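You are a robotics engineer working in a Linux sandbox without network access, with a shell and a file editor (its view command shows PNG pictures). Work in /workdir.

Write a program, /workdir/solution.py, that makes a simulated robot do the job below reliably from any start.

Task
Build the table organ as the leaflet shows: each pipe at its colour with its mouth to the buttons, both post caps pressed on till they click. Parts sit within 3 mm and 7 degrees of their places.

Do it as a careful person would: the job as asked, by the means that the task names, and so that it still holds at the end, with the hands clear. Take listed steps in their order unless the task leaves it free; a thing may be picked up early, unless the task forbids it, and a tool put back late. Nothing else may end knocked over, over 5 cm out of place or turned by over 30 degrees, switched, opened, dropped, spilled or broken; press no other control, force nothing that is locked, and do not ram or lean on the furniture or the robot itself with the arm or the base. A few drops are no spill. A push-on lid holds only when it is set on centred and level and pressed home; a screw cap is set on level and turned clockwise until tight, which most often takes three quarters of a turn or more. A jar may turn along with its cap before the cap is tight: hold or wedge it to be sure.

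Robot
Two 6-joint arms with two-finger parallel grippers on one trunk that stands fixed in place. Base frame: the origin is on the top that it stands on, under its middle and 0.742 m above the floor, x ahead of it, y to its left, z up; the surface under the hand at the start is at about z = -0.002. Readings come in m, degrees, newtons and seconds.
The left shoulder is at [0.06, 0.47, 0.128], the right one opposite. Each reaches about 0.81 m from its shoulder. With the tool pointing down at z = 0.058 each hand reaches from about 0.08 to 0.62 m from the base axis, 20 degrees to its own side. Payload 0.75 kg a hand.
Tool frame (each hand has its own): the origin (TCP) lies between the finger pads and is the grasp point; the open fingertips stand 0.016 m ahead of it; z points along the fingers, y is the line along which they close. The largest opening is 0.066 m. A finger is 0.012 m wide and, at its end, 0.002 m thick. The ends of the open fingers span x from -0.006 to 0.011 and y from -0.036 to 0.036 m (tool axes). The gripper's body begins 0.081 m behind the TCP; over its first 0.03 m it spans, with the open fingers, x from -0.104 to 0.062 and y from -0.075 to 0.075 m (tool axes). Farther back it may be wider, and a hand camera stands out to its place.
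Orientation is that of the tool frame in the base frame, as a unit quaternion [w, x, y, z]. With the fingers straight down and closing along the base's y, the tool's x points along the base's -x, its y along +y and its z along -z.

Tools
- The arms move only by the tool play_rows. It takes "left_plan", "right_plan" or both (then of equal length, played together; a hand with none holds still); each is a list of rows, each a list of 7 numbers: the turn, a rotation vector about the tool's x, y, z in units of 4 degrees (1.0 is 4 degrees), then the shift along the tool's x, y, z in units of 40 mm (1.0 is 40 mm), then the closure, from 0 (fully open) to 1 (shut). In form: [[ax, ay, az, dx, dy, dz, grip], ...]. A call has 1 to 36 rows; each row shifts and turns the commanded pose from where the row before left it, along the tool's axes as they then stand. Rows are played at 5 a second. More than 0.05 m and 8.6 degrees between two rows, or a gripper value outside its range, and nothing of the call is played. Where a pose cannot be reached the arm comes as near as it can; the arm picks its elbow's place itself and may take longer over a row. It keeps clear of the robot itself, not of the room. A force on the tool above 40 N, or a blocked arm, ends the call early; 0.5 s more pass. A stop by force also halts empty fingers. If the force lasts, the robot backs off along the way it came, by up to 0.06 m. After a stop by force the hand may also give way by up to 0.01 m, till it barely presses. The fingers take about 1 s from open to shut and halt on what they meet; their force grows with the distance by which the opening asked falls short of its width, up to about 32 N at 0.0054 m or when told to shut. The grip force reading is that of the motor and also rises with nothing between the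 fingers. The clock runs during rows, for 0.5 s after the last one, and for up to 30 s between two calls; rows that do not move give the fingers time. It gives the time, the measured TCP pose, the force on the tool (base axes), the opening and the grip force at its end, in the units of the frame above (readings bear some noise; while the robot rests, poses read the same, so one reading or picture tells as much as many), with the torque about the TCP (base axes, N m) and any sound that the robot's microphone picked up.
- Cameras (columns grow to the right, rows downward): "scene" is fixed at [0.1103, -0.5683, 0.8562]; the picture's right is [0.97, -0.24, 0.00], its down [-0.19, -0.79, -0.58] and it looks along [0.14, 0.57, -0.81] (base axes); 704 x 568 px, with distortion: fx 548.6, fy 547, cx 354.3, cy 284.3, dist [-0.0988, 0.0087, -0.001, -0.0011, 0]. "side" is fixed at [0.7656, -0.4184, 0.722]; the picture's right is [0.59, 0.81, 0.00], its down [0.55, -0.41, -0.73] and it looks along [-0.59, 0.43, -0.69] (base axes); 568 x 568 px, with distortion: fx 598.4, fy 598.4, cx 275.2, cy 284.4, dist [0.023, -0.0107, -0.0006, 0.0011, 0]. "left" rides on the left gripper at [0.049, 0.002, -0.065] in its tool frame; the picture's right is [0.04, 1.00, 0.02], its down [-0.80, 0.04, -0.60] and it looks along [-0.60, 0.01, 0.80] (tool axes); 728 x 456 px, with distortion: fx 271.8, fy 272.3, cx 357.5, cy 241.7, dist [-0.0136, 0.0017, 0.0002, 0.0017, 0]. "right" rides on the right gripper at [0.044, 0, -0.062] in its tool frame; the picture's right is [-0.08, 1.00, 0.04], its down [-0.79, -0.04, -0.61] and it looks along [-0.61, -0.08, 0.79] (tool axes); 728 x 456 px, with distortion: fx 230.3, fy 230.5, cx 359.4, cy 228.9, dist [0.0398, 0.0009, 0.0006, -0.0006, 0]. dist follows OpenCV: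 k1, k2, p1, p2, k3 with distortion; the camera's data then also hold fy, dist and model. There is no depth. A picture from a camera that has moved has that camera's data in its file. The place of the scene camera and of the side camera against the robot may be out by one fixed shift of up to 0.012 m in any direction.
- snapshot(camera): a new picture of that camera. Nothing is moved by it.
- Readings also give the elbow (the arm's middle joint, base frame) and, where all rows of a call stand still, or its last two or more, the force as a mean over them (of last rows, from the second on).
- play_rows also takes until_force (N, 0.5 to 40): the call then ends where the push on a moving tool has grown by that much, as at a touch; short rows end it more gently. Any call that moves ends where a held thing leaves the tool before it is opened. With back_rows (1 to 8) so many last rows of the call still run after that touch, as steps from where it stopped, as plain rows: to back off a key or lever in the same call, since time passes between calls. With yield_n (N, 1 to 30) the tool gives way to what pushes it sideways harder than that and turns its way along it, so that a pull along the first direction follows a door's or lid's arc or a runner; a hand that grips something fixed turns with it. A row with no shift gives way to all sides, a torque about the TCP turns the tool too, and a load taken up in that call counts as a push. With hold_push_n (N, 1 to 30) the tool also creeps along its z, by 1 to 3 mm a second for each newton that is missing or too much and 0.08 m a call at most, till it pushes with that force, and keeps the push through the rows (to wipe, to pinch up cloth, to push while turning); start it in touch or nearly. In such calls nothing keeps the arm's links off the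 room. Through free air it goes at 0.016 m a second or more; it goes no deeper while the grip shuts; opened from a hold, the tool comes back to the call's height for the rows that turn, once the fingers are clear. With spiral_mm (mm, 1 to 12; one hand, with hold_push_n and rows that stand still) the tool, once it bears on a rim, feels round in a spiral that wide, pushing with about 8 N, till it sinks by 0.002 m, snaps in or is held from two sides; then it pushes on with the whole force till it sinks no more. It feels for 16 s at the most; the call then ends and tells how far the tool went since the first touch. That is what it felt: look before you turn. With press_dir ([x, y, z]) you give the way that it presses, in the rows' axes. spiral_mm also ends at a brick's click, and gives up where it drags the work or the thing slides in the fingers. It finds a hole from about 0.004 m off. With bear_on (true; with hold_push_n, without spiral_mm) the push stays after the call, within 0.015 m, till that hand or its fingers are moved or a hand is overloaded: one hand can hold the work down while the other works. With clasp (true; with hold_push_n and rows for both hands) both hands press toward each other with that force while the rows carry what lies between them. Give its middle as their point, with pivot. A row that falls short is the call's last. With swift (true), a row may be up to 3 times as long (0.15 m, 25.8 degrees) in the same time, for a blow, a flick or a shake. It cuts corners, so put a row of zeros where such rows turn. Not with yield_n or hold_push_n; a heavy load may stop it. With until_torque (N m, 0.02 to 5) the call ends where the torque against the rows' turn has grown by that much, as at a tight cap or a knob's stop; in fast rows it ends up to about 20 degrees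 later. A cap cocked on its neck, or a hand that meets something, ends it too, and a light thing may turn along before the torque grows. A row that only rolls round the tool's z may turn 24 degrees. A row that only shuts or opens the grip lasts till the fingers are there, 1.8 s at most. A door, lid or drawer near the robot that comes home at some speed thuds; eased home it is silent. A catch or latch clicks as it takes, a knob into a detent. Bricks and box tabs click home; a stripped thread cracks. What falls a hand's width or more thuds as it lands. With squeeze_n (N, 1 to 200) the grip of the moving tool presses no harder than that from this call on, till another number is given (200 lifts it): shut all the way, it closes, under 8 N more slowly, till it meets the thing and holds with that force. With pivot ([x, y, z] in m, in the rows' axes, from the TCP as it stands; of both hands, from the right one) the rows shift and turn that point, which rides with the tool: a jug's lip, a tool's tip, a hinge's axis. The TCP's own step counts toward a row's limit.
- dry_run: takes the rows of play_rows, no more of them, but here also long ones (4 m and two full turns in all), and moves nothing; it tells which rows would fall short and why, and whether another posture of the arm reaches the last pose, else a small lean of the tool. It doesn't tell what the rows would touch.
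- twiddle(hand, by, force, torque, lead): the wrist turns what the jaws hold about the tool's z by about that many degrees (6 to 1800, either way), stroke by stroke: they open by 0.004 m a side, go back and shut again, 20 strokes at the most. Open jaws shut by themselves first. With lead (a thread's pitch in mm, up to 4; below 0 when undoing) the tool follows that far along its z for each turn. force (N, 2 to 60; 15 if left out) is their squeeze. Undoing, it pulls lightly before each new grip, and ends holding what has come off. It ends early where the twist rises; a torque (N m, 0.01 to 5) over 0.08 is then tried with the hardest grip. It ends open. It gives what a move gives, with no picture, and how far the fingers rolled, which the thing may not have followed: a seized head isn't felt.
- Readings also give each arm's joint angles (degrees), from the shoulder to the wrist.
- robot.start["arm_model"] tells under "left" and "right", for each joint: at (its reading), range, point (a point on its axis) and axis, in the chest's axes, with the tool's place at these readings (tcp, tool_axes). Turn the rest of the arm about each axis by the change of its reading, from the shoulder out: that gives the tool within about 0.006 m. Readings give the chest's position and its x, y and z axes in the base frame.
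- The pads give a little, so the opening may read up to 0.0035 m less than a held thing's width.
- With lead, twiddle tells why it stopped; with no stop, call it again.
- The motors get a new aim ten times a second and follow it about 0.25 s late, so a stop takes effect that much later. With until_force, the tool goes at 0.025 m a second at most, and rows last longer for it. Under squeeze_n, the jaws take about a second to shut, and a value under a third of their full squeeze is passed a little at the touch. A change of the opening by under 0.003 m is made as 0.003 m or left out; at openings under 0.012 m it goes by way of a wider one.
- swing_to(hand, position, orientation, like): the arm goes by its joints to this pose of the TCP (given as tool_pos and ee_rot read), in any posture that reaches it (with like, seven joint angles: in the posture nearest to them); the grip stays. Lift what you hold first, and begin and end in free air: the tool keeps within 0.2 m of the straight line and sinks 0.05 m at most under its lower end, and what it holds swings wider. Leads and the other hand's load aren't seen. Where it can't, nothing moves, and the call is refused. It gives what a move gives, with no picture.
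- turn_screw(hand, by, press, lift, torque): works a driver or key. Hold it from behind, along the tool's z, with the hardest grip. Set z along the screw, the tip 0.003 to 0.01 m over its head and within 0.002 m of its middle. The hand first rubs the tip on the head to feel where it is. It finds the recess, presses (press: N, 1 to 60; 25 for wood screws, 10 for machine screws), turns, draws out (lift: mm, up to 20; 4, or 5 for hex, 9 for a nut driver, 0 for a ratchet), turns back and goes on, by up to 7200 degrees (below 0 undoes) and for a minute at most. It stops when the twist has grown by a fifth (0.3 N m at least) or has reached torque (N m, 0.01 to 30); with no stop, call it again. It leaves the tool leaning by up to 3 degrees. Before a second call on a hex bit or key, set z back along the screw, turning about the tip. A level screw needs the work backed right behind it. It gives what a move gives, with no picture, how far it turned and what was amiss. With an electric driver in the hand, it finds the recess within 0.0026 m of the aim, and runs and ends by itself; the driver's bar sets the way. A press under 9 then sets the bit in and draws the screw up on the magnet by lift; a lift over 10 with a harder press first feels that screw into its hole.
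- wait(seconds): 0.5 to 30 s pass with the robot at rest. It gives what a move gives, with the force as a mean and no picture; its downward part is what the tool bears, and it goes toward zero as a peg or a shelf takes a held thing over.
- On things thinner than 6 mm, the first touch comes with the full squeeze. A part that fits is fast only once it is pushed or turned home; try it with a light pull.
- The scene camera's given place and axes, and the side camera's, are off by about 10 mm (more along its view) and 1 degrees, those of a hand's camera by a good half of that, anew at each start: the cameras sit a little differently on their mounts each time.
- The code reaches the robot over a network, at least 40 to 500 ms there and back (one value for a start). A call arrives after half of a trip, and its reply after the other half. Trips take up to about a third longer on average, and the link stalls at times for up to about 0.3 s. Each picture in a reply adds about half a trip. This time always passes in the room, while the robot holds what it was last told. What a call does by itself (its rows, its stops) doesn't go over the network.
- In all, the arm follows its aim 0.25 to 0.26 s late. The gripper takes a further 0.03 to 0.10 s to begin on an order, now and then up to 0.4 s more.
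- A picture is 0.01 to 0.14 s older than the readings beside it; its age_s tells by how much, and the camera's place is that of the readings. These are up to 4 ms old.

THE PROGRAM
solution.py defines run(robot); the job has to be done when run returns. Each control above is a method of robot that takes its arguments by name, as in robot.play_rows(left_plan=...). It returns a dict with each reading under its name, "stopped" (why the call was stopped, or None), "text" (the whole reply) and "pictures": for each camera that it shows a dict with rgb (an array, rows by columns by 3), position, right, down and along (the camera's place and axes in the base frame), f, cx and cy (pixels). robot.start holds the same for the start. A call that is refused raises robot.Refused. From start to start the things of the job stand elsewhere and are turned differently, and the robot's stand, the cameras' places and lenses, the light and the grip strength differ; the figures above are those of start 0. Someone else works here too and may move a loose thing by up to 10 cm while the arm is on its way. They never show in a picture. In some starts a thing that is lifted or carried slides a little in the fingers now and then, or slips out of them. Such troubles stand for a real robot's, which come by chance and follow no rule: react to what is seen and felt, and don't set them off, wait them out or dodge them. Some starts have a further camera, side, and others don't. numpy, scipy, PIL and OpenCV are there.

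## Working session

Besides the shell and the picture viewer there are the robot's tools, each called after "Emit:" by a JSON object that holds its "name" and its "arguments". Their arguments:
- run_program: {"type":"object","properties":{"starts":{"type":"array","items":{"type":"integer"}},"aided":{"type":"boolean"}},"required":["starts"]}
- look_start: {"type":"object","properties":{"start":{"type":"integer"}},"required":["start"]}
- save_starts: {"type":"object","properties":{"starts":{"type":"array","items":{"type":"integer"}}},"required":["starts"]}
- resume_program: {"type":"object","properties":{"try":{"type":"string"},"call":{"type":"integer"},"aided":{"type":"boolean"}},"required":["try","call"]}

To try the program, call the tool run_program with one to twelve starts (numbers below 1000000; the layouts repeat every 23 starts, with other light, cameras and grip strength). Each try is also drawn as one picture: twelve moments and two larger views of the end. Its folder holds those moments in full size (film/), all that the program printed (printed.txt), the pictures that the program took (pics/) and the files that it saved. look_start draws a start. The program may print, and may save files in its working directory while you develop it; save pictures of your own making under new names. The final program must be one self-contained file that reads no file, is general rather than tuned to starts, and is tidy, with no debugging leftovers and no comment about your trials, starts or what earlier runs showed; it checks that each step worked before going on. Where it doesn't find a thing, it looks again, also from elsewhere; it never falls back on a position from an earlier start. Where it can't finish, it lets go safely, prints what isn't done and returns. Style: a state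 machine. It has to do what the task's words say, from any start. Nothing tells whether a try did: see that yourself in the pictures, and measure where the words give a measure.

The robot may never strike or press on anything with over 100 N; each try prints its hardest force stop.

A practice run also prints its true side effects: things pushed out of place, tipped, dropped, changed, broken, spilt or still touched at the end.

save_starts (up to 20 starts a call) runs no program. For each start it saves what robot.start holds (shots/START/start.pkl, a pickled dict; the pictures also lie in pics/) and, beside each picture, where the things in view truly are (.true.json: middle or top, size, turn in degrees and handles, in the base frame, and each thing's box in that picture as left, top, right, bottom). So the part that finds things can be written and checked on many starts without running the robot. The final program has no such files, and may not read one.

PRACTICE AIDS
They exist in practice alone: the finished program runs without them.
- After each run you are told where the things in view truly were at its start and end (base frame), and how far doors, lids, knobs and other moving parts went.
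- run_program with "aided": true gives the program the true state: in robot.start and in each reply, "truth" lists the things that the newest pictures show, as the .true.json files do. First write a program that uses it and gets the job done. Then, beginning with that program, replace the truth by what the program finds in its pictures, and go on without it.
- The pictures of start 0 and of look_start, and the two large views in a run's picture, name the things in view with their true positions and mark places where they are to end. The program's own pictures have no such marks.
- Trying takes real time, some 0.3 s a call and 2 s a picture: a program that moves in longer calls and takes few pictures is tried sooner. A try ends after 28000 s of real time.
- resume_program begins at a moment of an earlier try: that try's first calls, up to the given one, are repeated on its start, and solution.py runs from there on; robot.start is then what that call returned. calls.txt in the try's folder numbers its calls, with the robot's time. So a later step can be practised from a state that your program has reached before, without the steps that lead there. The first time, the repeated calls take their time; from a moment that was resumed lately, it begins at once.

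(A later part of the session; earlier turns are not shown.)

```bash
cd /workdir; cat src/65_find.py src/60_fit.py; cat build.py; cat dev/trace.py; cat lg
```

```text
# ---------------------------------------------------------------- finding loose parts

BLOB_SIZES = 1.4 * 1.5 ** np.arange(7)
FIELD = np.array([(-400, -560, -60), (200, 560, 200)])


def plausible(scene, part, points, screens, upright):
    """Whether the badge of a part at rest can be at these points."""
    local, gaps = carry(inverse(scene.chest), points), screens.gaps(points)
    inside = np.all((local > FIELD[0]) & (local < FIELD[1]), 1) & (gaps > 4)
    inside &= (local[:, 0] < 100 * scene.scale) | (np.abs(local[:, 1]) > 330 * scene.scale)
    if upright:
        return inside & (np.abs(points[:, 2] - scene.ground(points) - part.badge[2]) < (8 if part.round else 15))
    return inside & (gaps < (15 if part.round else 90))


def badge_places(scene, part, views, screens, upright):
    """Places where the views agree on a patch of the part's colour and size, the likeliest first."""
    layers, points = [], [np.zeros((1, 3))]
    for view in views:
        mask = view.mask(part.colour)
        for badge in scene.badges_like(part):
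            if view.depth(badge) > 30:
                radius = int(7 * view.focal[0] / view.depth(badge))
                cv2.circle(mask, (view.project(badge) / 2).astype(int).tolist(), radius, 0, -1)
        layers.append(np.array([blurred(mask, size) - blurred(mask, 2.2 * size) for size in BLOB_SIZES]))
        best = layers[-1].max(0)
        peaks = np.argwhere((best == cv2.dilate(best, np.ones((9, 9)))) & (best > 0.15))
        if len(peaks):
            rays = view.rays(2 * peaks[np.argsort(-best[tuple(peaks.T)])[:25], ::-1] + 0.5)
            points.append(np.vstack(view.eye + np.geomspace(50, 520, 160)[:, None, None] * rays))
    points = np.vstack(points)
    points = points[plausible(scene, part, points, screens, upright)]
    sums, counts = np.zeros(len(points)), np.ones(len(points))
    for view, layer in zip(views, layers):
        shown = view.shows(points, screens) & (norm(points - view.eye) < 520)
        columns, rows = (view.project(points[shown]) / 2 + 0.25).astype(int).T
        sizes = 2.6 * view.focal[0] / view.depth(points[shown])
        sums[shown] += layer[np.abs(np.log(sizes[:, None] / BLOB_SIZES)).argmin(1), rows, columns]
        counts[shown] += 1
    scores = sums / counts
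    while len(scores) and scores.max() > 0.12:
        point = points[scores.argmax()]
        yield point
        scores[norm(points - point) < 20] = 0


def resting_poses(scene, part, badge, upright):
    """The ways in which a part can stand, or else lie, with its badge at this place."""
    azimuths = np.arange(0, 360, 12 if part.kind == "pipe" else 30) * DEG + turn_of(scene.chest)[2]
    height, leans = badge[2] - scene.ground(badge), []
    if -14 < height - part.badge[2] < 18:
        leans += [(azimuth, 0.0) for azimuth in (azimuths[:8] if part.kind == "pipe" else [0.0])]
    if not upright and part.round:
        leans += [(0.0, np.pi)] + [(azimuth, np.pi / 2) for azimuth in azimuths]
    if not upright and part.kind == "pipe" and height < 90:
        for azimuth in azimuths:
            rise = badge[2] - 8 - scene.ground(badge - 0.7 * part.badge[2] * heading(azimuth))
            leans.append((azimuth, np.pi / 2))
            if abs(rise) > 12:
                leans.append((azimuth, np.arccos(min(rise / part.badge[2], 1))))
    return [pose(badge, spin_z(azimuth) @ spin_y(lean)) @ pose(-part.badge) for azimuth, lean in leans]


def rack_poses(scene, part, views):
    """Where the rack's outline fits the views best, lying flat on the mat or on the chest."""
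    xs, ys = (np.arange(*FIELD[:, n], 2.5) for n in range(2))
    top, found = part.shape.points[part.shape.points[:, 2] > part.shape.length - 0.1], []
    for level in (MAT_LEVEL + 8, MAT_LEVEL, 0):
        frame = scene.chest @ pose(scene.scale * level * Z)
        plans = [view.plan(frame @ pose(part.shape.length * Z), xs, ys) for view in views]
        edges = sum(valid * np.minimum(norm(np.dstack(np.gradient(np.log(colours + 12), axis=(0, 1)))), 0.25)
                    for colours, valid in plans) / (0.5 + sum(valid for _, valid in plans))
        edges = blurred(edges, 0.5) - blurred(edges, 3)
        for yaw in np.arange(-90, 90, 2) * DEG:
            cells = np.round((top @ spin_z(yaw).T)[:, :2] / 2.5).astype(int)
            half = np.abs(cells).max(0) + 4
            drawing = np.zeros(2 * half + 1)
            drawing[tuple((cells + half).T)] = 0.2
            score, cell = best_match(edges, blurred(drawing, 0.8) - blurred(drawing, 3))
            found.append((score, frame @ pose((*(FIELD[0, :2] + 2.5 * cell), 0), spin_z(yaw))))
    return [guess for _, guess in sorted(found, key=lambda entry: -entry[0])[:5]]


def nearest_views(views, points, screens, count=3):
    shares = [view.shows(points, screens).mean() / norm(view.eye - points.mean(0)) for view in views]
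    return [views[n] for n in np.argsort(shares)[::-1][:count] if shares[n] > 0]


def coloured_share(part, frame, views, screens):
    """How much of the part's badge has the part's colour in these views."""
    if part.kind == "rack":
        return 0.5
    points = carry(frame, part.badge + skin(column(8 if part.kind == "pipe" else 4, (-4, 4)), 4))
    seen = [view.sample(view.mask(part.colour), view.project(points))[view.shows(points, screens)] for view in views]
    return np.concatenate([[0.0], *seen]).mean()


def convincing(part, frame, support, views, screens):
    if support < 0.38:
        return False
    share = coloured_share(part, frame, views, screens)
    return share > 0.2 and support + 0.2 * share > 0.58


def best_fit(part, guesses, views, screens, rng):
    """The best of the guesses as the first view shows it, and its support in all of them."""
    def fitted(guess, view):
        spreads = leeway(3.5, 7 if part.kind == "cap" else 4)
        return Fit(part.shape, guess, pose(carry(guess, part.badge)), spreads, view, screens).search(rng).refine()

    fits = sorted((fitted(guess, view) for guess in guesses for view in views[:1]), key=lambda fit: -fit.support)
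    rated = []
    for fit in fits[:5]:
        each = [fit] + [fitted(fit.pose, view) for view in views[1:]]
        rated.append((fit.pose, np.average([one.support for one in each], weights=[one.count + 1 for one in each])))
    return max(rated, key=lambda entry: entry[1], default=(None, 0.0))


def candidates(scene, part, views, screens, upright):
    """Places where the part may be, each with the poses that it may have there."""
    if part.kind == "rack":
        guesses = rack_poses(scene, part, views)
        yield carry(guesses[0], part.shape.skin), guesses
        return
    badges = itertools.islice(badge_places(scene, part, views, screens, upright), 15 if upright else 6)
    if part.kind == "pipe":
        tops = [scene.at(x, y, MAT_LEVEL) + part.badge for x, y in POCKETS]
        badges = [top for top in tops if coloured_share(part, pose(top - part.badge), views, screens) > 0.15] + list(badges)
    for badge in badges:
        yield badge[None], resting_poses(scene, part, badge, upright)


def detect(scene, part, views, upright, ruled_out, rng):
    """The pose of a loose part that these views show, or None."""
    screens, taken = Obstacles(scene.solids([part])), [*scene.badges_like(part), *ruled_out]
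    for points, guesses in candidates(scene, part, views, screens, upright):
        nearest = nearest_views(views, points, screens)
        frame, support = best_fit(part, guesses, nearest, screens, rng)
        if convincing(part, frame, support, nearest, screens):
            body = carry(frame, np.linspace(part.shape.middle, part.badge, 5))
            if screens.gaps(body).mean() > 2 and all(norm(body[-1] - badge) > 17 for badge in taken):
                return frame
    return None


def mouth_points(scene, frame, face):
    """Three points on a face of a pipe where its mouth would be and three above, and the way that it faces."""
    side = frame @ turn(face * np.pi / 2 * Z)
    points = [(-10, y, MOUTH + z) for z in (0.4, 24) for y in (-3.5, 0, 3.5)]
    return carry(side, scene.scale * np.array(points)), -side[:3, 0]


def over_rim(scene, points):
    """The points, raised a little where the rim of a pocket would only just seem to hide them."""
    return points + np.clip(scene.chest[2, 3] + 2 - points[:, 2:], 0, 9) * Z


def note_mouth(scene, part, frame, view, screens):
    """Adds what a view shows of the four faces of a pipe to the votes on where its mouth is."""
    for face in range(4):
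        points, facing = mouth_points(scene, frame, face)
        way = view.eye - points[1]
        if facing @ unit(way) > 0.25 and view.shows(over_rim(scene, points), screens).all():
            slot, wood = view.sample(view.rgb, view.project(points)).reshape(2, 9).mean(1)
            weight = facing @ unit(way) * (150 / norm(way)) * (3 if part.carrier else 1)
            part.votes[face] += weight * np.clip((0.62 - slot / (wood + 1)) / 0.2, -1, 1)
# ---------------------------------------------------------------- fitting shapes to pictures

class Fit:
    """Fits a shape to the edges in a view. The guess may be off by a twist in the pivot frame."""

    def __init__(self, shape, guess, pivot, spreads, view, screens):
        self.shape, self.guess, self.pivot, self.spreads = shape, guess, pivot, spreads
        self.view, self.screens = view, screens
        self.change, self.support, self.count, self.covariance = np.zeros(6), 0.0, 0, np.diag(spreads ** 2)

    @property
    def motion(self):
        return self.pivot @ twist(self.change * self.spreads) @ inverse(self.pivot)

    @property
    def pose(self):
        return self.motion @ self.guess

    def outline(self):
        """The pixels of the shape's edges, their normals, their motion as the pose changes, and their variances."""
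        view, axes = self.view, self.pivot[:3, :3].T[:, None]
        points, ways = self.shape.edges(self.pose, view.eye)
        shown = view.shows(points, self.screens)
        points, pixels = points[shown], view.project(points[shown])
        along = unit(view.project(points + 0.01 * ways[shown]) - pixels)
        motions = np.concatenate([axes + 0 * points, np.cross(axes, points - carry(self.motion, self.pivot[:3, 3]))])
        shifts = view.project(points + 1e-3 * motions * self.spreads[:, None, None]) - pixels
        return pixels, along[:, ::-1] * (1, -1), 1e3 * shifts, 0.4 + (0.35 * view.focal[0] / view.depth(points)) ** 2

    def search(self, rng, trials=500):
        """Finds the pose roughly, by ever narrower random trials."""
        scatter, distances = np.eye(6), self.view.edge_distances
        for _ in range(5):
            pixels, normals, shifts, _ = self.outline()
            if len(pixels) < 6:
                break
            steps = np.vstack([np.zeros(6), rng.normal(size=(trials, 6)) @ np.linalg.cholesky(scatter).T])
            some = rng.permutation(len(pixels))[:150]
            moves = np.tensordot(steps, shifts[:, some], 1)
            cells = (pixels[some] + 0.5 + moves).astype(int)
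            directions = np.round(np.arctan2(normals[some, 1], normals[some, 0]) * 12 / np.pi).astype(int) % 12
            index = np.ravel_multi_index((directions, cells[..., 1], cells[..., 0]), distances.shape, "clip")
            merits = 1 / (1 + (np.arange(256) / (4 + 1.2 * np.abs((moves[:50] * normals[some]).sum(-1)).mean())) ** 2)
            scores = merits[distances.ravel()[index]].mean(1) - 0.004 * np.square(self.change + steps).sum(1)
            best = steps[np.argsort(-scores)[:20]]
            self.change = self.change + best[0]
            scatter = 0.1 * scatter + 0.45 * (best - best[0]).T @ (best - best[0]) / len(best)
        return self

    def refine(self):
        """Settles the pose on the nearest edges; support is the share of the outline that they bear out."""
        for reach in (3, 2, 1.5, 1.5):
            pixels, normals, shifts, variances = self.outline()
            self.support, self.count = 0.0, len(pixels)
            if self.count < 6:
                break
            offsets, step = self.view.edge_offsets(pixels, normals, reach), np.zeros(6)
            seen = np.isfinite(offsets)
            terms, offsets = (shifts * normals).sum(-1).T[seen], offsets[seen]
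            for width in np.geomspace(0.8 * reach, 0.4 * reach, 4):
                weights = (1 + ((offsets - terms @ step) / width) ** 2) ** -1.5 / variances[seen]
                firmness = terms.T * weights @ terms + np.eye(6)
                step = np.linalg.solve(firmness, terms.T * weights @ offsets - self.change)
            self.change = self.change + step
            self.support = np.exp(-np.square(offsets - terms @ step)).sum() / (self.count + 6)
            self.covariance = np.linalg.inv(firmness) * np.outer(self.spreads, self.spreads)
        return self


def sight(shape, guess, pivot, spreads, view, screens, rng):
    """The best of several fits, of which one starts right from the guess."""
    fits = [Fit(shape, guess, pivot, spreads, view, screens) for _ in range(4)]
    for fit in fits[1:]:
        fit.search(rng)
    return max((fit.refine() for fit in fits), key=lambda fit: fit.support - 0.006 * fit.change @ fit.change)
#!/usr/bin/env python3
# usage: build.py [dev files...]  -> solution.py
import sys,glob
src=''.join(open(f).read().rstrip('\n')+'\n\n\n' for f in sorted(glob.glob('/workdir/src/*.py')))
open('/workdir/lib.py','w').write(src.rstrip('\n')+'\n')
for a in sys.argv[1:]:
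    src+=(a if '=' in a else open(f'/workdir/dev/{a}.py').read())+'\n\n'
open('/workdir/solution.py','w').write(src.rstrip('\n')+'\n')
compile(src,'solution.py','exec'); print(src.count('\n'),'lines')
def wrap(cls,name,after=None,before=None):
    f=getattr(cls,name)
    def g(*a,**k):
        b=before(*a,**k) if before else None
        try: r=f(*a,**k)
        except Setback as e:
            if not hasattr(e,'seen'): e.seen=1; log('SETBACK',name,e)
            raise
        if after: after(r,b,*a,**k)
        return r
    g.__name__=name; setattr(cls,name,g)
def tw(f): t=twist_of(f); return np.r_[t[:3],t[3:]/DEG]
def gd(g):
    z=g.tool[:3,2]; return '%s(h%.0f p%.0f a%.0f)'%(g.arm.side[0],carry(g.tool,PAD)[2],np.arccos(np.clip(-z[2],-1,1))/DEG*(1 if g.tool[2,0]<=0 else -1),np.arctan2(-g.tool[0,1],g.tool[1,1])/DEG)
FITS=open('fits.pkl','wb'); STATES=open('states.pkl','wb')
def keep(tag,part,view,frame,support,scene): pickle.dump((tag,part.name,view.p,frame,support,np.float32(scene.solids([part]))),FITS); FITS.flush()
def snapstate(b):
    sc=b.scene; ix=lambda L,o:None if o is None else L.index(o)
    return dict(n=Rec.n,pics=Rec.pics,chest=sc.chest,scale=sc.scale,surveyed=sc.surveyed,order=b.calibration.order,
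      arms=[{k:(v if k!='palette' else {n:[np.median(s,0)] for n,s in v.items()}) if k!='lags' else v[-40:] for k,v in a.__dict__.items() if k not in('link','load','camera_skin')} for a in b.arms],
      parts=[(p.place,ix(b.arms,p.carrier),p.seat and p.seat.name,p.votes) for p in sc.parts],seat=b.seat and b.seat.name,last=b.last_seen,part=ix(sc.parts,b.part),goal=b.goal)
def restore(b,d):
    sc=b.scene; sc.chest,sc.scale,sc.surveyed,b.calibration.order=d['chest'],d['scale'],d['surveyed'],d['order']; b.calibration.count=lambda arm:12
    for a,e in zip(b.arms,d['arms']): a.__dict__.update(e)
    sc.furnish(); b.seats=kit_seats(sc,d['order']); b.last_seen=sc.at(0,0,0)
    for p,(pl,c,s,v) in zip(sc.parts,d['parts']):
        p.place,p.votes=pl,v
        if c is not None: p.carrier=b.arms[c]; p.pass_to(p.carrier); b.part=p
        if s is not None: p.seat=next(x for x in b.seats if x.name==s) if isinstance(s,str) else b.seats[s]; p.seat.part=p
    b.seat=next((x for x in b.seats if x.name==d['seat']),None) if 'seat' in d else next(x for x in b.seats if not x.part)
    if d.get('last') is not None: b.last_seen=d['last']
def enter(name):
    def f(b):
        if b.seats: pickle.dump(dict(snapstate(b),state=name),STATES); STATES.flush()
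        if name!='choose': log('STATE',name,b.seat and b.seat.name,'cpu %.0f'%time.process_time())
    return f
for n in ('calibrate','survey','choose','find','pick','plan','hand_over','put_aside','lay_down','present','lower','press_home','release','recover','finish','review'):
    if hasattr(Builder,n): wrap(Builder,n,before=enter(n))
def loc(s,f): return carry(inverse(s.scene.chest),f[:3,3])/s.scene.scale
wrap(Crew,'snap',lambda r,b,*a:setattr(r,'p',Rec.pics))
wrap(Crew,'study_chest',lambda r,b,s,arm,*a:log('cal',arm.side,s.calibration.count(arm),np.vstack(s.calibration.misses()).std(),s.scene.chest[:3,3],s.scene.scale*100,arm.offsets/DEG,arm.mount_error[:3]))
wrap(Planner,'chain',lambda r,b,s:log('chain',*[(c.__name__+' ' if c else '')+gd(g) for g,c in r]))
wrap(Hands,'spot',lambda r,b,s,p,v,u,*a:log('spot',p.name,u,*((loc(s,p.pose).round(),p.pose[:3,2],p.votes if p.kind=='pipe' else '') if r else ('NO',))))
def _sight(r,b,s,p,v,*a): keep('sight',p,v,r.pose,r.support,s.scene); log('  sight',p.name,v.arm.side[0],v.p,r.support,r.count,r.change*r.spreads/leeway(1,1))
wrap(Hands,'sight',_sight)
def _conf(r,b,s,p,v): keep('confirm',p,v,p.pose,r,s.scene); log('confirm',r,p.middle-b[0],turn_of(p.pose@inverse(b[1]))/DEG,loc(s,p.pose))
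wrap(Hands,'confirm',_conf,lambda s,p,v:(p.middle,p.pose))
def rel(seat,f):
    e=inverse(seat.frame)@f; return np.r_[carry(e,seat.lead)-seat.lead-seat.entry*Z,e[:2,2]/DEG,(np.arctan2(e[1,0]-e[0,1],e[0,0]+e[1,1])/DEG+90)%180-90]
def _meas(r,b,s,p,v,lm=None):
    seat=p.seat or s.seat
    if lm and r: log('measure','own' if v.arm is p.carrier else v.arm.side[0],rel(seat,p.pose),'d',(rel(seat,p.holder@p.clues[v.arm][0])-rel(seat,p.pose))[:3],'doubt',norm(p.doubt(seat.lead)))
    elif not r: log('measure',v.arm.side,'FAILED')
wrap(Hands,'measure',_meas)
wrap(Arm,'line',lambda r,b,s,goal,*a,**k:log('  line',s.side[0],'%.0f'%norm((goal-b)[:3,3]),'err(tool)',tw(inverse(goal)@s.tool)),lambda s,*a,**k:s.tool)
wrap(Hands,'seek_mouth',lambda r,b,s,p,e:log('mouth',r,b,p.votes),lambda s,p,e:p.votes.copy())
wrap(Arm,'feel',lambda r,b,s:log('feel moved',(s.tool-b)[:3,3]),lambda s:s.tool)
FORCES=[]
wrap(Arm,'play',lambda r,b,s,c:FORCES.append(s.link.state[s.side+'_force']))
wrap(Arm,'press',lambda r,b,s,f:log('press',r,len(FORCES),max(FORCES,key=lambda f:f[2]),'moved',(s.tool-b)[:3,3]),lambda s,*a:FORCES.clear() or s.tool)
wrap(Arm,'travel',lambda r,b,s,c:log('  travel',s.side[0],len(c),(c[-1]/DEG).round(),'err',(s.tool-s.forward(c[-1]))[:3,3]))
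wrap(Arm,'set_fingers',lambda r,b,s,o:o==0 and log('grip',s.side[0],s.opening))
def main(robot):
    b=Builder(robot)
    if 'RESUME' in globals():
        import base64,zlib
        restore(b,pickle.loads(zlib.decompress(base64.b64decode(RESUME)))); b.calibrate=b.choose
    if 'ORDER' in globals():
        ch=b.choose
        def choose(): b.seats.sort(key=lambda s:ORDER.index(s.kind[0]) if s.kind[0] in ORDER else 9); [setattr(s,'steps',999) for s in b.seats if s.kind[0] not in ORDER or s.name in globals().get('SKIP','')]; return ch()
        b.choose=choose
        if 'RESUME' in globals(): b.calibrate=choose
    if 'PAT' in globals(): Builder.PATIENCE=PAT
    b.work()
#!/bin/bash
# lg run from to [pattern to drop]
awk -v a=${2:-0} -v b=${3:-99999} '$1>=a && $1<=b' runs/$1/log.txt | grep -Ev "${4:-travel|  sight}" | sed -E 's/^ *([0-9]+) +[0-9.]+ /\1 /; s/  +/ /g; s/\[ /[/g; s/ \]/]/g; s/([0-9]\.[0-9])[0-9]([] ])/\1\2/g' | cut -c1-170
```

```bash
cd /workdir; for r in 0 1 2 3 4 5 6 7 8 10 15; do echo "== $r"; grep -E " press " runs/018_start$r/log.txt | sed -E 's/  +/ /g' | cut -c1-120; done
```

```text
== 0
 228 444.3 p70 press False 9 [0.6, -0.3, 33.3] moved [-0.28 0.31 -1.3 ]
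 256 498.8 p77 press False 9 [-1.3, 3.5, 35.8] moved [-0.29 0.31 0.6 ]
 285 544.3 p84 press False 10 [-0.1, -2.2, 35.9] moved [0.21 0.5 0.2 ]
 314 589.0 p91 press False 10 [-0.4, 1.5, 37.7] moved [-0.29 0.41 -0.3 ]
 352 660.4 p102 press False 9 [-0.9, -0.4, 34.9] moved [-0.09 0.11 -0.1 ]
 395 751.5 p111 press True 7 [4.2, -4.8, 20.8] moved [-2.59 -0.19 -5.53]
 435 817.9 p121 press False 10 [0.2, -0.2, 35.8] moved [-0.83 -0.44 -2.92]
 463 863.6 p128 press False 9 [-1.5, -6.4, 35.4] moved [-0.08 0.06 0.17]
 491 918.5 p135 press False 9 [-0.4, -2.5, 33.9] moved [-0.18 -0.14 0.17]
 519 960.4 p142 press False 9 [1.0, 1.9, 34.3] moved [ 0.1 -0.01 0.21]
 547 1015.3 p149 press False 9 [0.6, 2.0, 33.8] moved [ 0.01 -0.03 0.08]
== 1
 178 414.2 p54 press True 7 [4.2, -3.2, 21.2] moved [-0.48 0.31 -6.74]
 217 503.0 p66 press True 3 [-1.8, -1.8, 12.4] moved [-0.05 -0.46 -1.48]
== 2
 186 423.6 p58 press True 6 [2.6, -1.8, 19.9] moved [ 0.41 0.39 -1.7 ]
 234 530.8 p70 press True 3 [0.0, 1.1, 11.9] moved [-0.16 -0.37 -1.09]
== 3
 214 422.0 p66 press True 4 [-0.3, 1.1, 14.8] moved [ 0.42 -0.11 -1.41]
 254 495.1 p76 press True 9 [2.3, 4.1, 28.6] moved [-0.85 0.48 -6.33]
== 4
 180 328.3 p55 press True 5 [0.8, -0.5, 19.2] moved [ 0. 0. -1.5]
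 216 386.5 p65 press True 6 [0.7, 0.8, 20.0] moved [-0.2 -0.4 -1.89]
== 5
 250 543.5 p77 press True 3 [-2.2, 0.6, 13.2] moved [-0.51 -0.01 -0.99]
 285 613.6 p87 press True 5 [1.7, 1.5, 20.5] moved [-0.48 -0. -2.72]
== 6
 261 589.5 p81 press True 3 [0.1, 1.6, 11.7] moved [-0.35 0.37 -1.34]
 295 657.0 p91 press True 4 [-2.4, -2.6, 16.4] moved [-0.49 0.09 -0.98]
== 7
 179 381.5 p54 press True 6 [2.2, -0.7, 18.6] moved [-0.13 -0.49 -6.09]
 220 469.6 p64 press False 10 [0.8, -0.6, 35.0] moved [-0.13 0.23 -1.19]
 251 519.2 p71 press False 10 [-2.0, -1.0, 36.6] moved [-0.1 -0.1 -0.07]
 279 559.9 p78 press False 9 [-0.8, -2.6, 34.2] moved [-0.12 -0.09 -0.01]
 317 618.4 p89 press False 9 [-1.7, -0.1, 34.3] moved [-0.1 -0.53 0.1 ]
 345 660.0 p96 press False 9 [-2.3, -2.2, 35.3] moved [ 0.27 -0.06 0.02]
 373 715.9 p103 press False 9 [-2.9, -2.8, 35.0] moved [0.09 0.12 0.02]
== 8
 225 475.2 p66 press True 6 [2.7, -3.3, 21.2] moved [ 0.69 0.18 -2.12]
 265 558.9 p76 press False 10 [-2.3, -4.5, 35.8] moved [-0.5 -0.48 -5.07]
 303 644.4 p87 press False 9 [-4.5, -6.3, 36.5] moved [0.52 0.19 0.25]
 382 790.6 p113 press False 9 [-2.7, -6.5, 35.6] moved [ 0.22 0.15 -0.23]
== 10
 182 359.8 p54 press True 10 [3.2, -6.8, 31.1] moved [-1.51 -0.11 -4.61]
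 232 458.7 p69 press True 4 [1.1, 0.3, 15.4] moved [-0.01 0.08 -1.8 ]
== 15
 201 446.4 p60 press True 4 [1.7, -1.7, 15.5] moved [ 0.42 0. -1.4 ]
 239 529.4 p70 press True 7 [0.0, -1.8, 21.2] moved [-0.49 0.28 -5.98]
```

```bash
cd /workdir; cat src/75_plan.py src/70_crew.py
```

```text
# ---------------------------------------------------------------- planning grasps and hand-overs

BEDS = ((0, 8), (150, 0), (-150, 0))


class Grasp:
    """A way for an arm to hold a part: the tool's pose in the part's frame, and the way to it."""

    def __init__(self, arm, part, tool, cost=0.0):
        self.arm, self.tool, self.cost = arm, tool, cost
        points, shut = carry(inverse(tool), part.shape.skin), Obstacles(finger_solids(0))
        self.fits = Obstacles(arm.hand_solids(part.opening)).gaps(points).min() > part.slack / 4
        self.standoff = next((way for way in (28, 38, 50, 65) if shut.gaps(points + way * Z).min() > 9), 80)

    def way_in(self, frame):
        return [frame @ self.tool @ pose(-share * self.standoff * Z) for share in (1, 0.4, 0)]


def hold_options(part):
    """The heights and pitches at which a part may be held, each with a cost."""
    length = part.shape.length
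    if part.kind == "rack":
        return [(length / 2, pitch, abs(abs(pitch) - 25) / 30) for pitch in range(-30, 41, 10)]
    if part.kind == "pipe":
        heights = np.linspace(36, length - 16, int(length / 30) + 1)
        return [(height, sense * pitch, cost + abs(height / length - 0.55)) for height in heights for sense in (-1, 1)
                for pitch, cost in ((15, 0.2), (30, 0), (45, 0), (65, 0.1), (115, 0.2), (140, 0.2))]
    return [(part.badge[2], pitch, abs(pitch) / 60) for pitch in range(-135, 136, 15)]


def hold_azimuths(part):
    return {"rack": (90, 270), "pipe": (0, 90, 180, 270)}.get(part.kind, range(0, 360, 30))


def awkwardness(q):
    """A cost that grows toward the joints' limits and the straight wrist."""
    if q is None:
        return np.inf
    return np.exp(-np.minimum(q - JOINT_LOW, JOINT_HIGH - q) / (np.array([8, 8, 10, 8, 12, 6]) * DEG)).sum() * 2


class Planner:
    """Finds the chain of grasps that brings a part to its seat."""

    def __init__(self, scene, part, seat):
        self.scene, self.part, self.seat = scene, part, seat
        self.obstacles = Obstacles(scene.solids([part]) + scene.keep_out())
        self.layings = lru_cache(None)(self.layings)

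    def strain(self, arm, tools, least):
        """The cost of taking the tool through these poses; infinite where that cannot be done."""
        postures = [arm.reach(tool, 2 * DEG) for tool in tools]
        cost = max(map(awkwardness, postures))
        if cost == np.inf or np.ptp(postures, axis=0).max() > 60 * DEG:
            return np.inf
        room = min(arm.gap(q, self.part.opening, self.obstacles) for q in postures)
        return cost + 3 / (room - least + 1.5) if room > least else np.inf

    def pick_cost(self, grasp, frame, lift):
        tools, least = grasp.way_in(frame), self.part.slack / 4 - 6.5
        return self.strain(grasp.arm, [*tools, pose(lift * Z) @ tools[-1]], least) + 3 * abs(tools[0][2, 1])

    def setting(self, grasp):
        """The cost of setting the part in its seat with a grasp, and its best pose there."""
        options = []
        for symmetry in self.part.turns():
            frame = self.seat.frame @ symmetry
            tools = grasp.way_in(frame)
            options.append((self.strain(grasp.arm, [*tools, pose(self.seat.clear * Z) @ tools[-1]], -2.5), frame))
        return min(options, key=lambda option: option[0])

    @cached_property
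    def beds(self):
        """Poses in which the part can be left free on the mat, each with a cost."""
        part, scene, beds = self.part, self.scene, []
        stances = [(np.eye(4), 2 if part.kind in ("rack", "cap") else 25)]
        if part.kind != "rack":
            stances += [(pose(part.shape.width / 2 * Z, spin_y(np.pi / 2) @ spin_z(roll * DEG))
                         @ pose(-part.shape.middle), 2) for roll in hold_azimuths(part)]
        for (y, rise), azimuth, (stance, cost) in itertools.product(BEDS, range(0, 360, 45), stances):
            frame = pose(scene.at(-158, y, MAT_LEVEL + rise * (not part.round)),
                         scene.chest[:3, :3] @ spin_z(azimuth * DEG)) @ stance
            if self.obstacles.gaps(carry(frame, part.shape.skin) + 12 * Z).min() > 10:
                beds.append((frame, cost))
        return beds

    def layings(self, grasp):
        """For each bed, the cost of leaving the part there or of taking it from there."""
        costs = np.full(len(self.beds), np.inf)
        for n, (frame, cost) in enumerate(self.beds):
            _, slope, downward = (frame @ grasp.tool)[2, :3]
            if downward < -0.5 and abs(slope) < 0.27:
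                costs[n] = cost / 2 + self.pick_cost(grasp, frame, 35)
        return costs

    def resting(self, giver, taker):
        """The cost of changing the grasp by laying the part down, and its pose there."""
        costs = self.layings(giver) + self.layings(taker)
        return (costs.min(), self.beds[costs.argmin()][0]) if np.isfinite(costs).any() else (np.inf, None)

    def meeting(self, giver, taker):
        """The cost of a hand-over, and the part's pose in it."""
        width, room = self.part.shape.width, np.inf
        for holding, moving in ((giver, taker), (taker, giver)):
            hand = Obstacles(carry(holding.tool, holding.arm.hand_solids(width)))
            for tool in moving.way_in(np.eye(4))[::-1]:
                room = min(room, *(moving.arm.hand_gap(tool, opening, hand) for opening in (self.part.opening, width)))
                if room < 3:
                    return np.inf, None
        across = unit(taker.tool[:3, 2] - giver.tool[:3, 2]) * giver.arm.sign
        axes = spin_z(np.arctan2(across[1], across[0])) @ spin_y(np.arccos(across[2]))[:, [1, 2, 0]]
        middle = inverse(pose((giver.tool + taker.tool)[:3, 3] / 2, axes))
        frames = [pose((x, 0, z), spin_y(spin * DEG)) @ middle
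                  for x, z in ((230, 150), (250, 230), (300, 310)) for spin in range(0, 360, 24)]
        costs = [frame[2, 3] / 300 + sum(awkwardness(grasp.arm.reach(frame @ grasp.tool)) for grasp in (giver, taker))
                 for frame in frames]
        for n in np.argsort(costs)[:np.isfinite(costs).sum()]:
            cost = sum(self.strain(grasp.arm, grasp.way_in(frames[n]), 15) for grasp in (giver, taker))
            if cost < np.inf and self.obstacles.gaps(carry(frames[n], self.part.shape.skin)).min() > 25:
                return cost / 2 + 8 / room, frames[n]
        return np.inf, None

    def endings(self):
        """All grasps, each with the cost of setting the part with it."""
        part, costs = self.part, {}
        for arm, (height, pitch, cost) in itertools.product(self.scene.arms, hold_options(part)):
            family = [Grasp(arm, part, hand_down(height * Z, azimuth * DEG, pitch * DEG) @ pose(-PAD), cost)
                      for azimuth in hold_azimuths(part)]
            for grasp in family if family[0].fits else ():
                alike = part.kind != "pipe" and family[0] in costs
                costs[grasp] = costs[family[0]] if alike else self.setting(grasp)[0]
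        return costs

    def changes(self, giver, taker):
        """The ways that may lead from one grasp to another, each with a guess at its cost."""
        if giver.arm is not taker.arm and not self.part.round:
            yield self.meeting, 2.0
        if abs(giver.tool[:3, 1] @ taker.tool[:3, 1]) > 0.96:
            yield self.resting, 5.0

    def chain(self):
        """The grasps in their order from the pick or the present one, each with the change that leads to it."""
        part, queue, ticket, settled = self.part, [], itertools.count(), set()
        held = part.carrier and Grasp(part.carrier, part, inverse(part.place))
        if held and self.setting(held)[0] < np.inf:
            return [(held, None)]
        endings, lift = self.endings(), self.scene.lift(part)
        onward = min(endings.values()) + 7

        def offer(cost, chain, guess=0.0):
            ending = endings.get(chain[-1][0], np.inf)
            outlook = cost + guess + (ending if ending < np.inf else onward)
            if outlook < np.inf:
                heapq.heappush(queue, (outlook, next(ticket), cost, chain, guess))

        for grasp in [held] if held else endings:
            offer(0.0 if held else grasp.cost + self.pick_cost(grasp, part.pose, lift), [(grasp, None)])
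        trials = 0
        while queue and trials < 12000:
            _, _, cost, chain, guess = heapq.heappop(queue)
            grasp, change = chain[-1]
            if grasp in settled:
                continue
            if guess:
                trials += 1
                offer(cost + change(chain[-2][0], grasp)[0], chain)
            elif endings.get(grasp, np.inf) < np.inf:
                return chain
            else:
                settled.add(grasp)
                for taker in endings:
                    for change, guess in self.changes(grasp, taker):
                        offer(cost + 5 + taker.cost, [*chain, (taker, change)], guess)
        raise NoWay(f"no way was found to bring the {part.name} to its seat")
# ---------------------------------------------------------------- moving and looking

class Crew:
    """Both arms at work in the scene."""

    def __init__(self, robot):
        self.link = Link(robot)
        self.link.call("wait", seconds=1.0)
        self.arms = [Arm(self.link, side) for side in ("left", "right")]
        self.scene = Scene(self.arms)
        self.calibration = Calibration(self.scene)
        self.rng = np.random.default_rng(0)

    def margin(self, arm):
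        return 17 if self.calibration.count(arm) >= 6 else 50

    def go(self, arm, goal):
        """Takes an arm to a posture; an idle other arm makes way."""
        cargo = carry(arm.load.place, arm.load.shape.skin) if arm.load else None
        other = self.scene.other(arm)
        if not other.load and arm.gap(goal, arm.opening, Obstacles(other.solids()), cargo) < 12:
            self.park(other)
        for last_try in (bool(other.load), True):
            route = find_route(arm, goal, self.scene.obstacles(arm), cargo, self.margin(arm), self.rng)
            if route:
                return arm.travel(route)
            if not last_try:
                self.park(other)
        raise NoWay(f"no free way for the {arm.side} arm")

    def park(self, arm):
        goal = arm.solve(hand_down((270, arm.sign * 340, 260), -arm.sign * 45 * DEG, 15 * DEG))
        if span(goal, arm.joints) > 40:
            cargo = carry(arm.load.place, arm.load.shape.skin) if arm.load else None
            route = find_route(arm, goal, self.scene.obstacles(arm), cargo, self.margin(arm), self.rng)
            if not route:
                raise NoWay(f"no free way back for the {arm.side} arm")
            arm.travel(route)

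    def snap(self, arm):
        return View(arm, self.link.picture(arm.side), self.scene)

    def look(self, arm, points, choices, avoid=(), without=(), enough=0.9):
        """Pictures these points from the best of the choices (cost, direction, distance); gives one view or none."""
        scene, points, now = self.scene, np.reshape(points, (-1, 3)), arm.joints
        hands = [*avoid, *(scene.other(arm).solids() if scene.other(arm).load else [])]
        screens = Obstacles(scene.solids([arm.load, *without]) + hands)
        obstacles = Obstacles(scene.solids([arm.load]) + scene.keep_out() + hands)
        options = [(cost + span(q, now) / 500, q) for cost, direction, distance in choices
                   for q in viewpoints(arm, points.mean(0), direction, distance)]
        best, least = None, np.inf
        for cost, q in sorted(options, key=lambda option: option[0]):
            if cost >= least:
                break
            if arm.gap(q, WIDEST, obstacles) > 12:
                share = arm.share_seen(q, points, screens)
                cost += 6 * max(0.0, 1 - share / enough)
                if share > 0 and cost < least:
                    best, least = q, cost
        if best is not None:
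            with suppress(NoWay):
                self.go(arm, best)
                arm.set_fingers(WIDEST)
                return [self.snap(arm)]
        return []

    def find_chest(self, arm):
        """Looks down from several places until the chest is recognised."""
        for x, y, pitch in ((300, 55, 10), (270, 40, 3), (330, 90, 14), (260, -30, 14), (300, 170, 10), (220, 30, 0)):
            place = hand_down((x, arm.sign * y, 255), 0, pitch * DEG)
            goal = arm.reach(about(place[:3, 3], -arm.sign * (12 if y > 0 else 25) * DEG * X) @ place)
            if goal is not None:
                self.go(arm, goal)
                if self.calibration.add(self.snap(arm)):
                    return True
        return False

    def study_chest(self, arm, count, distances):
        """Looks at the chest in postures as different as can be."""
        scene = self.scene
        obstacles, screens = scene.obstacles(arm), Obstacles(scene.solids())
        holes = carry(scene.chest, scene.scale * CHEST_HOLES + Z)
        options = [q for azimuth, elevation, distance, y in
                   itertools.product(range(0, 360, 45), (42, 60, 80), distances, (-40, 40))
                   for q in viewpoints(arm, scene.at(-35, y, 0), heading(azimuth * DEG, elevation * DEG), distance)]
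        options, weights = np.array(options), np.array([2.5, 1.5, 1.5, 1, 1, 0.7])
        known = [view.read_joints for view, _, _ in self.calibration.sightings if view.arm is arm] or [arm.joints]
        novelty, chosen = norm((options[:, None] - known) * weights).min(1), []
        while len(chosen) < count and novelty.max() > 0:
            q = options[novelty.argmax()]
            novelty[novelty.argmax()] = 0
            if arm.gap(q, WIDEST, obstacles) > self.margin(arm) + 5 and arm.share_seen(q, holes, screens) > 0.7:
                chosen.append(q)
                novelty = np.minimum(novelty, norm((options - q) * weights))
        while chosen:
            self.go(arm, chosen.pop(int(np.argmin(span(np.array(chosen), arm.joints)))))
            self.calibration.add(self.snap(arm))
```

```bash
cd /workdir; ./lg 018_start0 170 400 "travel|  sight|  line|STATE (plan|choose)" | cut -c1-150 | head -150
```

```text
171 p53 measure own [-0.2 -1.3 9.7 0.0 -0.0 -0.0] d [-0.0 -0. -0.0] doubt 0.65
172 p54 measure l [-0.0 -1.5 9.9 0.3 -0.1 -0.1] d [0.0 0.0 -0.0] doubt 0.48
176 p54 STOPPED play_rows stopped in row 3 (right hand): it sank and bears again, or is held from two sides; the commanded pose is now the measured on
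176 p54 TEXT play_rows the right tool went since the first touch: [0.0, -0.0014, -0.0087] | stopped in row 3 (right hand): it sank and bears again, or
177 p54 feel moved [-0.1 -0.9 -8.9]
178 p55 measure own [1.3 0.0 -8.5 0.1 -4.1 -0.8] d [-0.0 -0.0 0.0] doubt 0.62
179 p56 measure l [1.5 0.0 -8.5 0.6 -4.1 -0.7] d [-0.1 0.0 0.0] doubt 0.42
181 p57 measure own [-0.2 -0.6 9.9 -0.4 -0.0 -0.3] d [-0.0 0.0 0.0] doubt 0.68
182 p58 measure l [0.0 -0.7 9.9 -0.1 -0.1 -0.3] d [-0.0 0.0 0.0] doubt 0.49
186 p58 STOPPED play_rows stopped in row 3 (right hand): it sank and bears again, or is held from two sides; the commanded pose is now the measured on
186 p58 TEXT play_rows the right tool went since the first touch: [0.0, -0.0001, -0.0176] | stopped in row 3 (right hand): it sank and bears again, or
187 p58 feel moved [-1.0 -0.7 -17.1]
188 p59 measure own [-0.0 -0.2 -18.1 0.0 -0.0 0.0] d [0.0 -0. 0.0] doubt 0.47
189 p60 measure l [0.2 0.0 -18.1 0.2 0. 0.1] d [0.2 -0.0 -0.0] doubt 0.23
189 p60 STATE release rack cpu 213
193 p62 measure l [0.3 0.0 -18.3 0.2 0.0 0.1] d [0.0 -0.0 -0.0] doubt 1.16
193 p62 measure r [0.4 0.0 -18.3 0.2 0.0 0.1] d [0.1 -0.1 0.3] doubt 0.21
193 p62 STATE pick left cap cpu 213
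193 p62 chain l(h9 p75 a-0)
197 p63 confirm True [-0.3 0.6 1.8] [1.5 3.3 2.9] [-209.6 330.3 -36.4]
200 p63 grip l 15.60
202 p64 chain l(h8 p74 a-0)
202 p64 STATE present left cap cpu 214
205 p65 measure own [-0.6 0.5 23.5 -0.6 -0.3 0.3] d [-0.0 -0.0 -0.0] doubt 0.91
209 p66 measure r [-1.0 0.4 23.5 -0.6 -0.3 0.3] d [-0.0 -0.0 0.1] doubt 0.35
209 p66 STATE lower left cap cpu 214
211 p67 measure own [0.6 -0.8 12.3 -0.0 0.3 -0.3] d [0.0 -0. 0.0] doubt 0.91
212 p68 measure r [0.1 -0.8 12.2 0.0 0.2 -0.2] d [0.0 -0.3 0.2] doubt 0.33
216 p68 TEXT play_rows the left tool went since the first touch: [-0.0027, -0.0003, -0.0003]
217 p68 feel moved [-2.4 0.1 -7.7]
218 p69 measure own [-1.3 0.5 -8.5 3.5 -0.1 2.5] d [0.0 0.0 -0.0] doubt 1.85
219 p70 measure r [-1.2 0.4 -8.7 3.7 -0.4 2.4] d [0.2 0.4 -0.4] doubt 0.46
219 p70 STATE press_home left cap cpu 215
228 p70 press False 9 [0.6, -0.3, 33.3] moved [-0.2 0.3 -1.3]
228 p70 SETBACK press_home the cap did not click
228 p70 STATE recover left cap cpu 215
231 p71 chain l(h6 p75 a0)
231 p71 STATE present left cap cpu 215
234 p72 measure own [1.8 -1.5 24.5 -0.0 0.4 0.1] d [0.1 -0.0 0.0] doubt 0.89
237 p73 measure r [1.2 -1.5 24.3 -0.3 0.2 0.0] d [0.7 -0.6 0.3] doubt 0.36
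237 p73 STATE lower left cap cpu 216
239 p74 measure own [0.4 -0.4 11.7 0.3 0.2 -0.0] d [0.0 0. 0.] doubt 1.01
240 p75 measure r [0.0 -0.4 11.7 0.4 0.2 -0.0] d [-0.5 1. -0.4] doubt 0.35
244 p75 TEXT play_rows the left tool went since the first touch: [-0.0012, 0.0015, -0.0001]
245 p75 feel moved [-0.8 0.7 -4.5]
246 p76 measure own [-1.5 0.5 -9.2 -0.5 0.3 0.3] d [-0.4 -0.0 -0.2] doubt 2.01
247 p77 measure r [0.1 0.6 -9.0 -2.0 0.1 0.3] d [-0.1 0.5 -0.3] doubt 0.53
247 p77 STATE press_home left cap cpu 216
256 p77 press False 9 [-1.3, 3.5, 35.8] moved [-0.2 0.3 0.6]
256 p77 SETBACK press_home the cap did not click
256 p77 STATE recover left cap cpu 216
259 p78 chain l(h6 p76 a0)
259 p78 STATE present left cap cpu 217
262 p79 measure own [1.6 -2.1 24.9 0.0 0.2 -29.8] d [0.1 -0.1 0.0] doubt 0.85
265 p80 measure r [1.5 -1.9 24.8 0.0 0.1 -29.9] d [0.2 -0.3 -0.0] doubt 0.45
265 p80 STATE lower left cap cpu 217
267 p81 measure own [0.5 0.4 11.1 0.2 0.2 -30.1] d [0.0 -0.0 0.] doubt 0.93
268 p82 measure r [0.5 0.5 10.9 0.1 0.2 -30.1] d [0.3 0.4 -0.2] doubt 0.42
272 p82 STOPPED play_rows stopped in row 3 (left hand): it sank and bears again, or is held from two sides; the commanded pose is now the measured one
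272 p82 TEXT play_rows the left tool went since the first touch: [0.0002, 0.0002, -0.0077] | stopped in row 3 (left hand): it sank and bears again, or
273 p82 feel moved [0.3 -0.1 -7.5]
274 p83 measure own [-0.2 -0.2 -7.8 1.5 -0.1 -29.8] d [-0.0 0.0 -0.0] doubt 1.80
275 p84 measure r [-1.0 0.1 -8.0 1.8 -0.3 -29.8] d [-0.0 -0.8 0.4] doubt 0.50
275 p84 STATE press_home left cap cpu 218
285 p84 press False 10 [-0.1, -2.2, 35.9] moved [0.2 0.5 0.2]
285 p84 SETBACK press_home the cap did not click
285 p84 STATE recover left cap cpu 218
288 p85 chain l(h6 p77 a0)
288 p85 STATE present left cap cpu 218
291 p86 measure own [1.5 -1.4 24.5 0.2 -0.1 -29.9] d [0.1 -0.1 0.0] doubt 0.84
294 p87 measure r [1.6 -1.4 24.2 0.0 -0.0 -29.9] d [0.4 1.1 -0.3] doubt 0.41
294 p87 STATE lower left cap cpu 218
296 p88 measure own [1.4 -0.8 11.1 0.0 0.0 -30.0] d [0. -0. 0.] doubt 0.82
297 p89 measure r [1.5 -0.9 10.9 -0.0 -0.0 -30.0] d [0.2 -0.0 -0.0] doubt 0.38
301 p89 STOPPED play_rows stopped in row 3 (left hand): it sank and bears again, or is held from two sides; the commanded pose is now the measured one
301 p89 TEXT play_rows the left tool went since the first touch: [-0.0002, 0.0001, -0.008] | stopped in row 3 (left hand): it sank and bears again, or
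302 p89 feel moved [-0.0 0.1 -7.8]
303 p90 measure own [0.3 -0.7 -7.2 3.5 -0.9 -29.4] d [-0.0 -0. -0.0] doubt 1.71
304 p91 measure r [-0.8 0.1 -8.3 4.2 -2.0 -29.4] d [0.7 -0.0 -0.3] doubt 0.47
304 p91 STATE press_home left cap cpu 219
314 p91 press False 10 [-0.4, 1.5, 37.7] moved [-0.2 0.4 -0.3]
314 p91 SETBACK press_home the cap did not click
314 p91 STATE recover left cap cpu 219
317 p92 chain l(h6 p79 a0)
317 p92 STATE present left cap cpu 219
320 p93 measure own [2.6 -1.9 23.6 0.2 -0. -30.1] d [0.2 -0.1 0.0] doubt 0.86
323 p94 measure r [3.1 -2.0 23.3 -0.1 0.0 -30.2] d [0.6 -0.4 -0.0] doubt 0.41
323 p94 STATE lower left cap cpu 220
325 p95 measure own [-0.0 -0.6 11.8 -0.1 -0.0 -29.8] d [-0.0 0.0 -0.] doubt 0.90
326 p96 measure r [0.3 -0.8 11.9 -0.0 -0.1 -29.8] d [-0.0 -0.3 0.0] doubt 0.40
330 p96 STOPPED play_rows stopped in row 3 (left hand): it sank and bears again, or is held from two sides; the commanded pose is now the measured one
330 p96 TEXT play_rows the left tool went since the first touch: [-0.0001, -0.0005, -0.008] | stopped in row 3 (left hand): it sank and bears again, o
331 p96 feel moved [-0.1 -0.5 -7.9]
332 p97 measure own [0.5 -0.6 -7.0 4.3 -2.0 -29.5] d [0.0 -0.0 -0.0] doubt 1.78
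333 p98 measure r [-0.7 0.9 -9.4 7.2 -4.5 -29.8] d [0.9 -1.7 -1.0] doubt 0.46
335 p99 measure own [-0.9 -1.9 11.5 -5.3 4.0 -29.9] d [-0.0 -0.0 0.0] doubt 0.84
336 p100 measure r [-0.7 -1.8 11.4 -5.4 4.0 -29.9] d [0.4 0.1 -0.0] doubt 0.36
340 p100 TEXT play_rows the left tool went since the first touch: [-0.0005, 0.0001, -0.0002]
341 p100 feel moved [-0.0 0.1 -7.]
342 p101 measure own [-1.1 0.8 -9.1 -1.4 1.6 -27.0] d [-0.1 0.0 -0.1] doubt 1.78
343 p102 measure r [0.4 0.3 -8.6 -3.2 2.2 -27.0] d [-0.0 1.1 -0.6] doubt 0.49
343 p102 STATE press_home left cap cpu 221
352 p102 press False 9 [-0.9, -0.4, 34.9] moved [-0.0 0.1 -0.1]
352 p102 SETBACK press_home the cap did not click
352 p102 STATE recover left cap cpu 221
355 p103 chain l(h6 p84 a0) resting l(h9 p-45 a180)
355 p103 STATE lay_down left cap cpu 222
362 p103 STATE pick left cap cpu 222
362 p103 chain l(h9 p-45 a180)
365 p104 confirm True [-0.1 -1.5 0.1] [1.7 2.1 -0.1] [-150.4 140.4 -35.7]
368 p104 grip l 15.40
370 p105 chain l(h8 p-44 a180)
370 p105 STATE present left cap cpu 223
375 p106 measure own [5.2 -3.1 23.9 -0.9 -0.5 -0.0] d [0.0 -0.1 0.3] doubt 0.54
378 p107 measure r [6.1 -2.9 21.8 1.2 -0.5 0.3] d [0.5 -0.7 0.2] doubt 0.41
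378 p107 STATE lower left cap cpu 224
380 p108 measure own [-1.0 -0.0 12.7 -1.3 0.3 0.0] d [0.0 0.0 -0.0] doubt 0.43
381 p109 measure r [-0.8 -0.0 12.4 -0.6 0.3 -0.0] d [0.6 -1.1 0.6] doubt 0.38
385 p109 STOPPED play_rows stopped in row 3 (left hand): it sank and bears again, or is held from two sides; the commanded pose is now the measured on
385 p109 TEXT play_rows the left tool went since the first touch: [-0.0025, 0.0021, -0.0087] | stopped in row 3 (left hand): it sank and bears again, 
386 p109 feel moved [-2.2 2.1 -8.3]
387 p110 measure own [-0.4 0.7 -8.5 -2.2 0.1 0.1] d [0.0 -0.0 0.0] doubt 0.41
388 p111 measure r [-0.4 0.9 -8.7 -1.2 0.1 0.0] d [-0.7 1.2 -0.8] doubt 0.30
388 p111 STATE press_home left cap cpu 224
394 p111 TEXT play_rows heard: snap
395 p111 press True 7 [4.2, -4.8, 20.8] moved [-2.5 -0.1 -5.5]
395 p111 STATE release left cap cpu 224
399 p113 measure l [0.1 -0.0 -11.4 0.6 -0.1 0.2] d [-0.1 -0. 0.2] doubt 0.68
399 p113 measure r [-0.9 -0.1 -9.8 1.1 -0.1 0.1] d [-0.0 -0.3 0.1] doubt 0.32
399 p113 STATE pick right cap cpu 225
399 p113 chain r(h9 p-60 a180)
```

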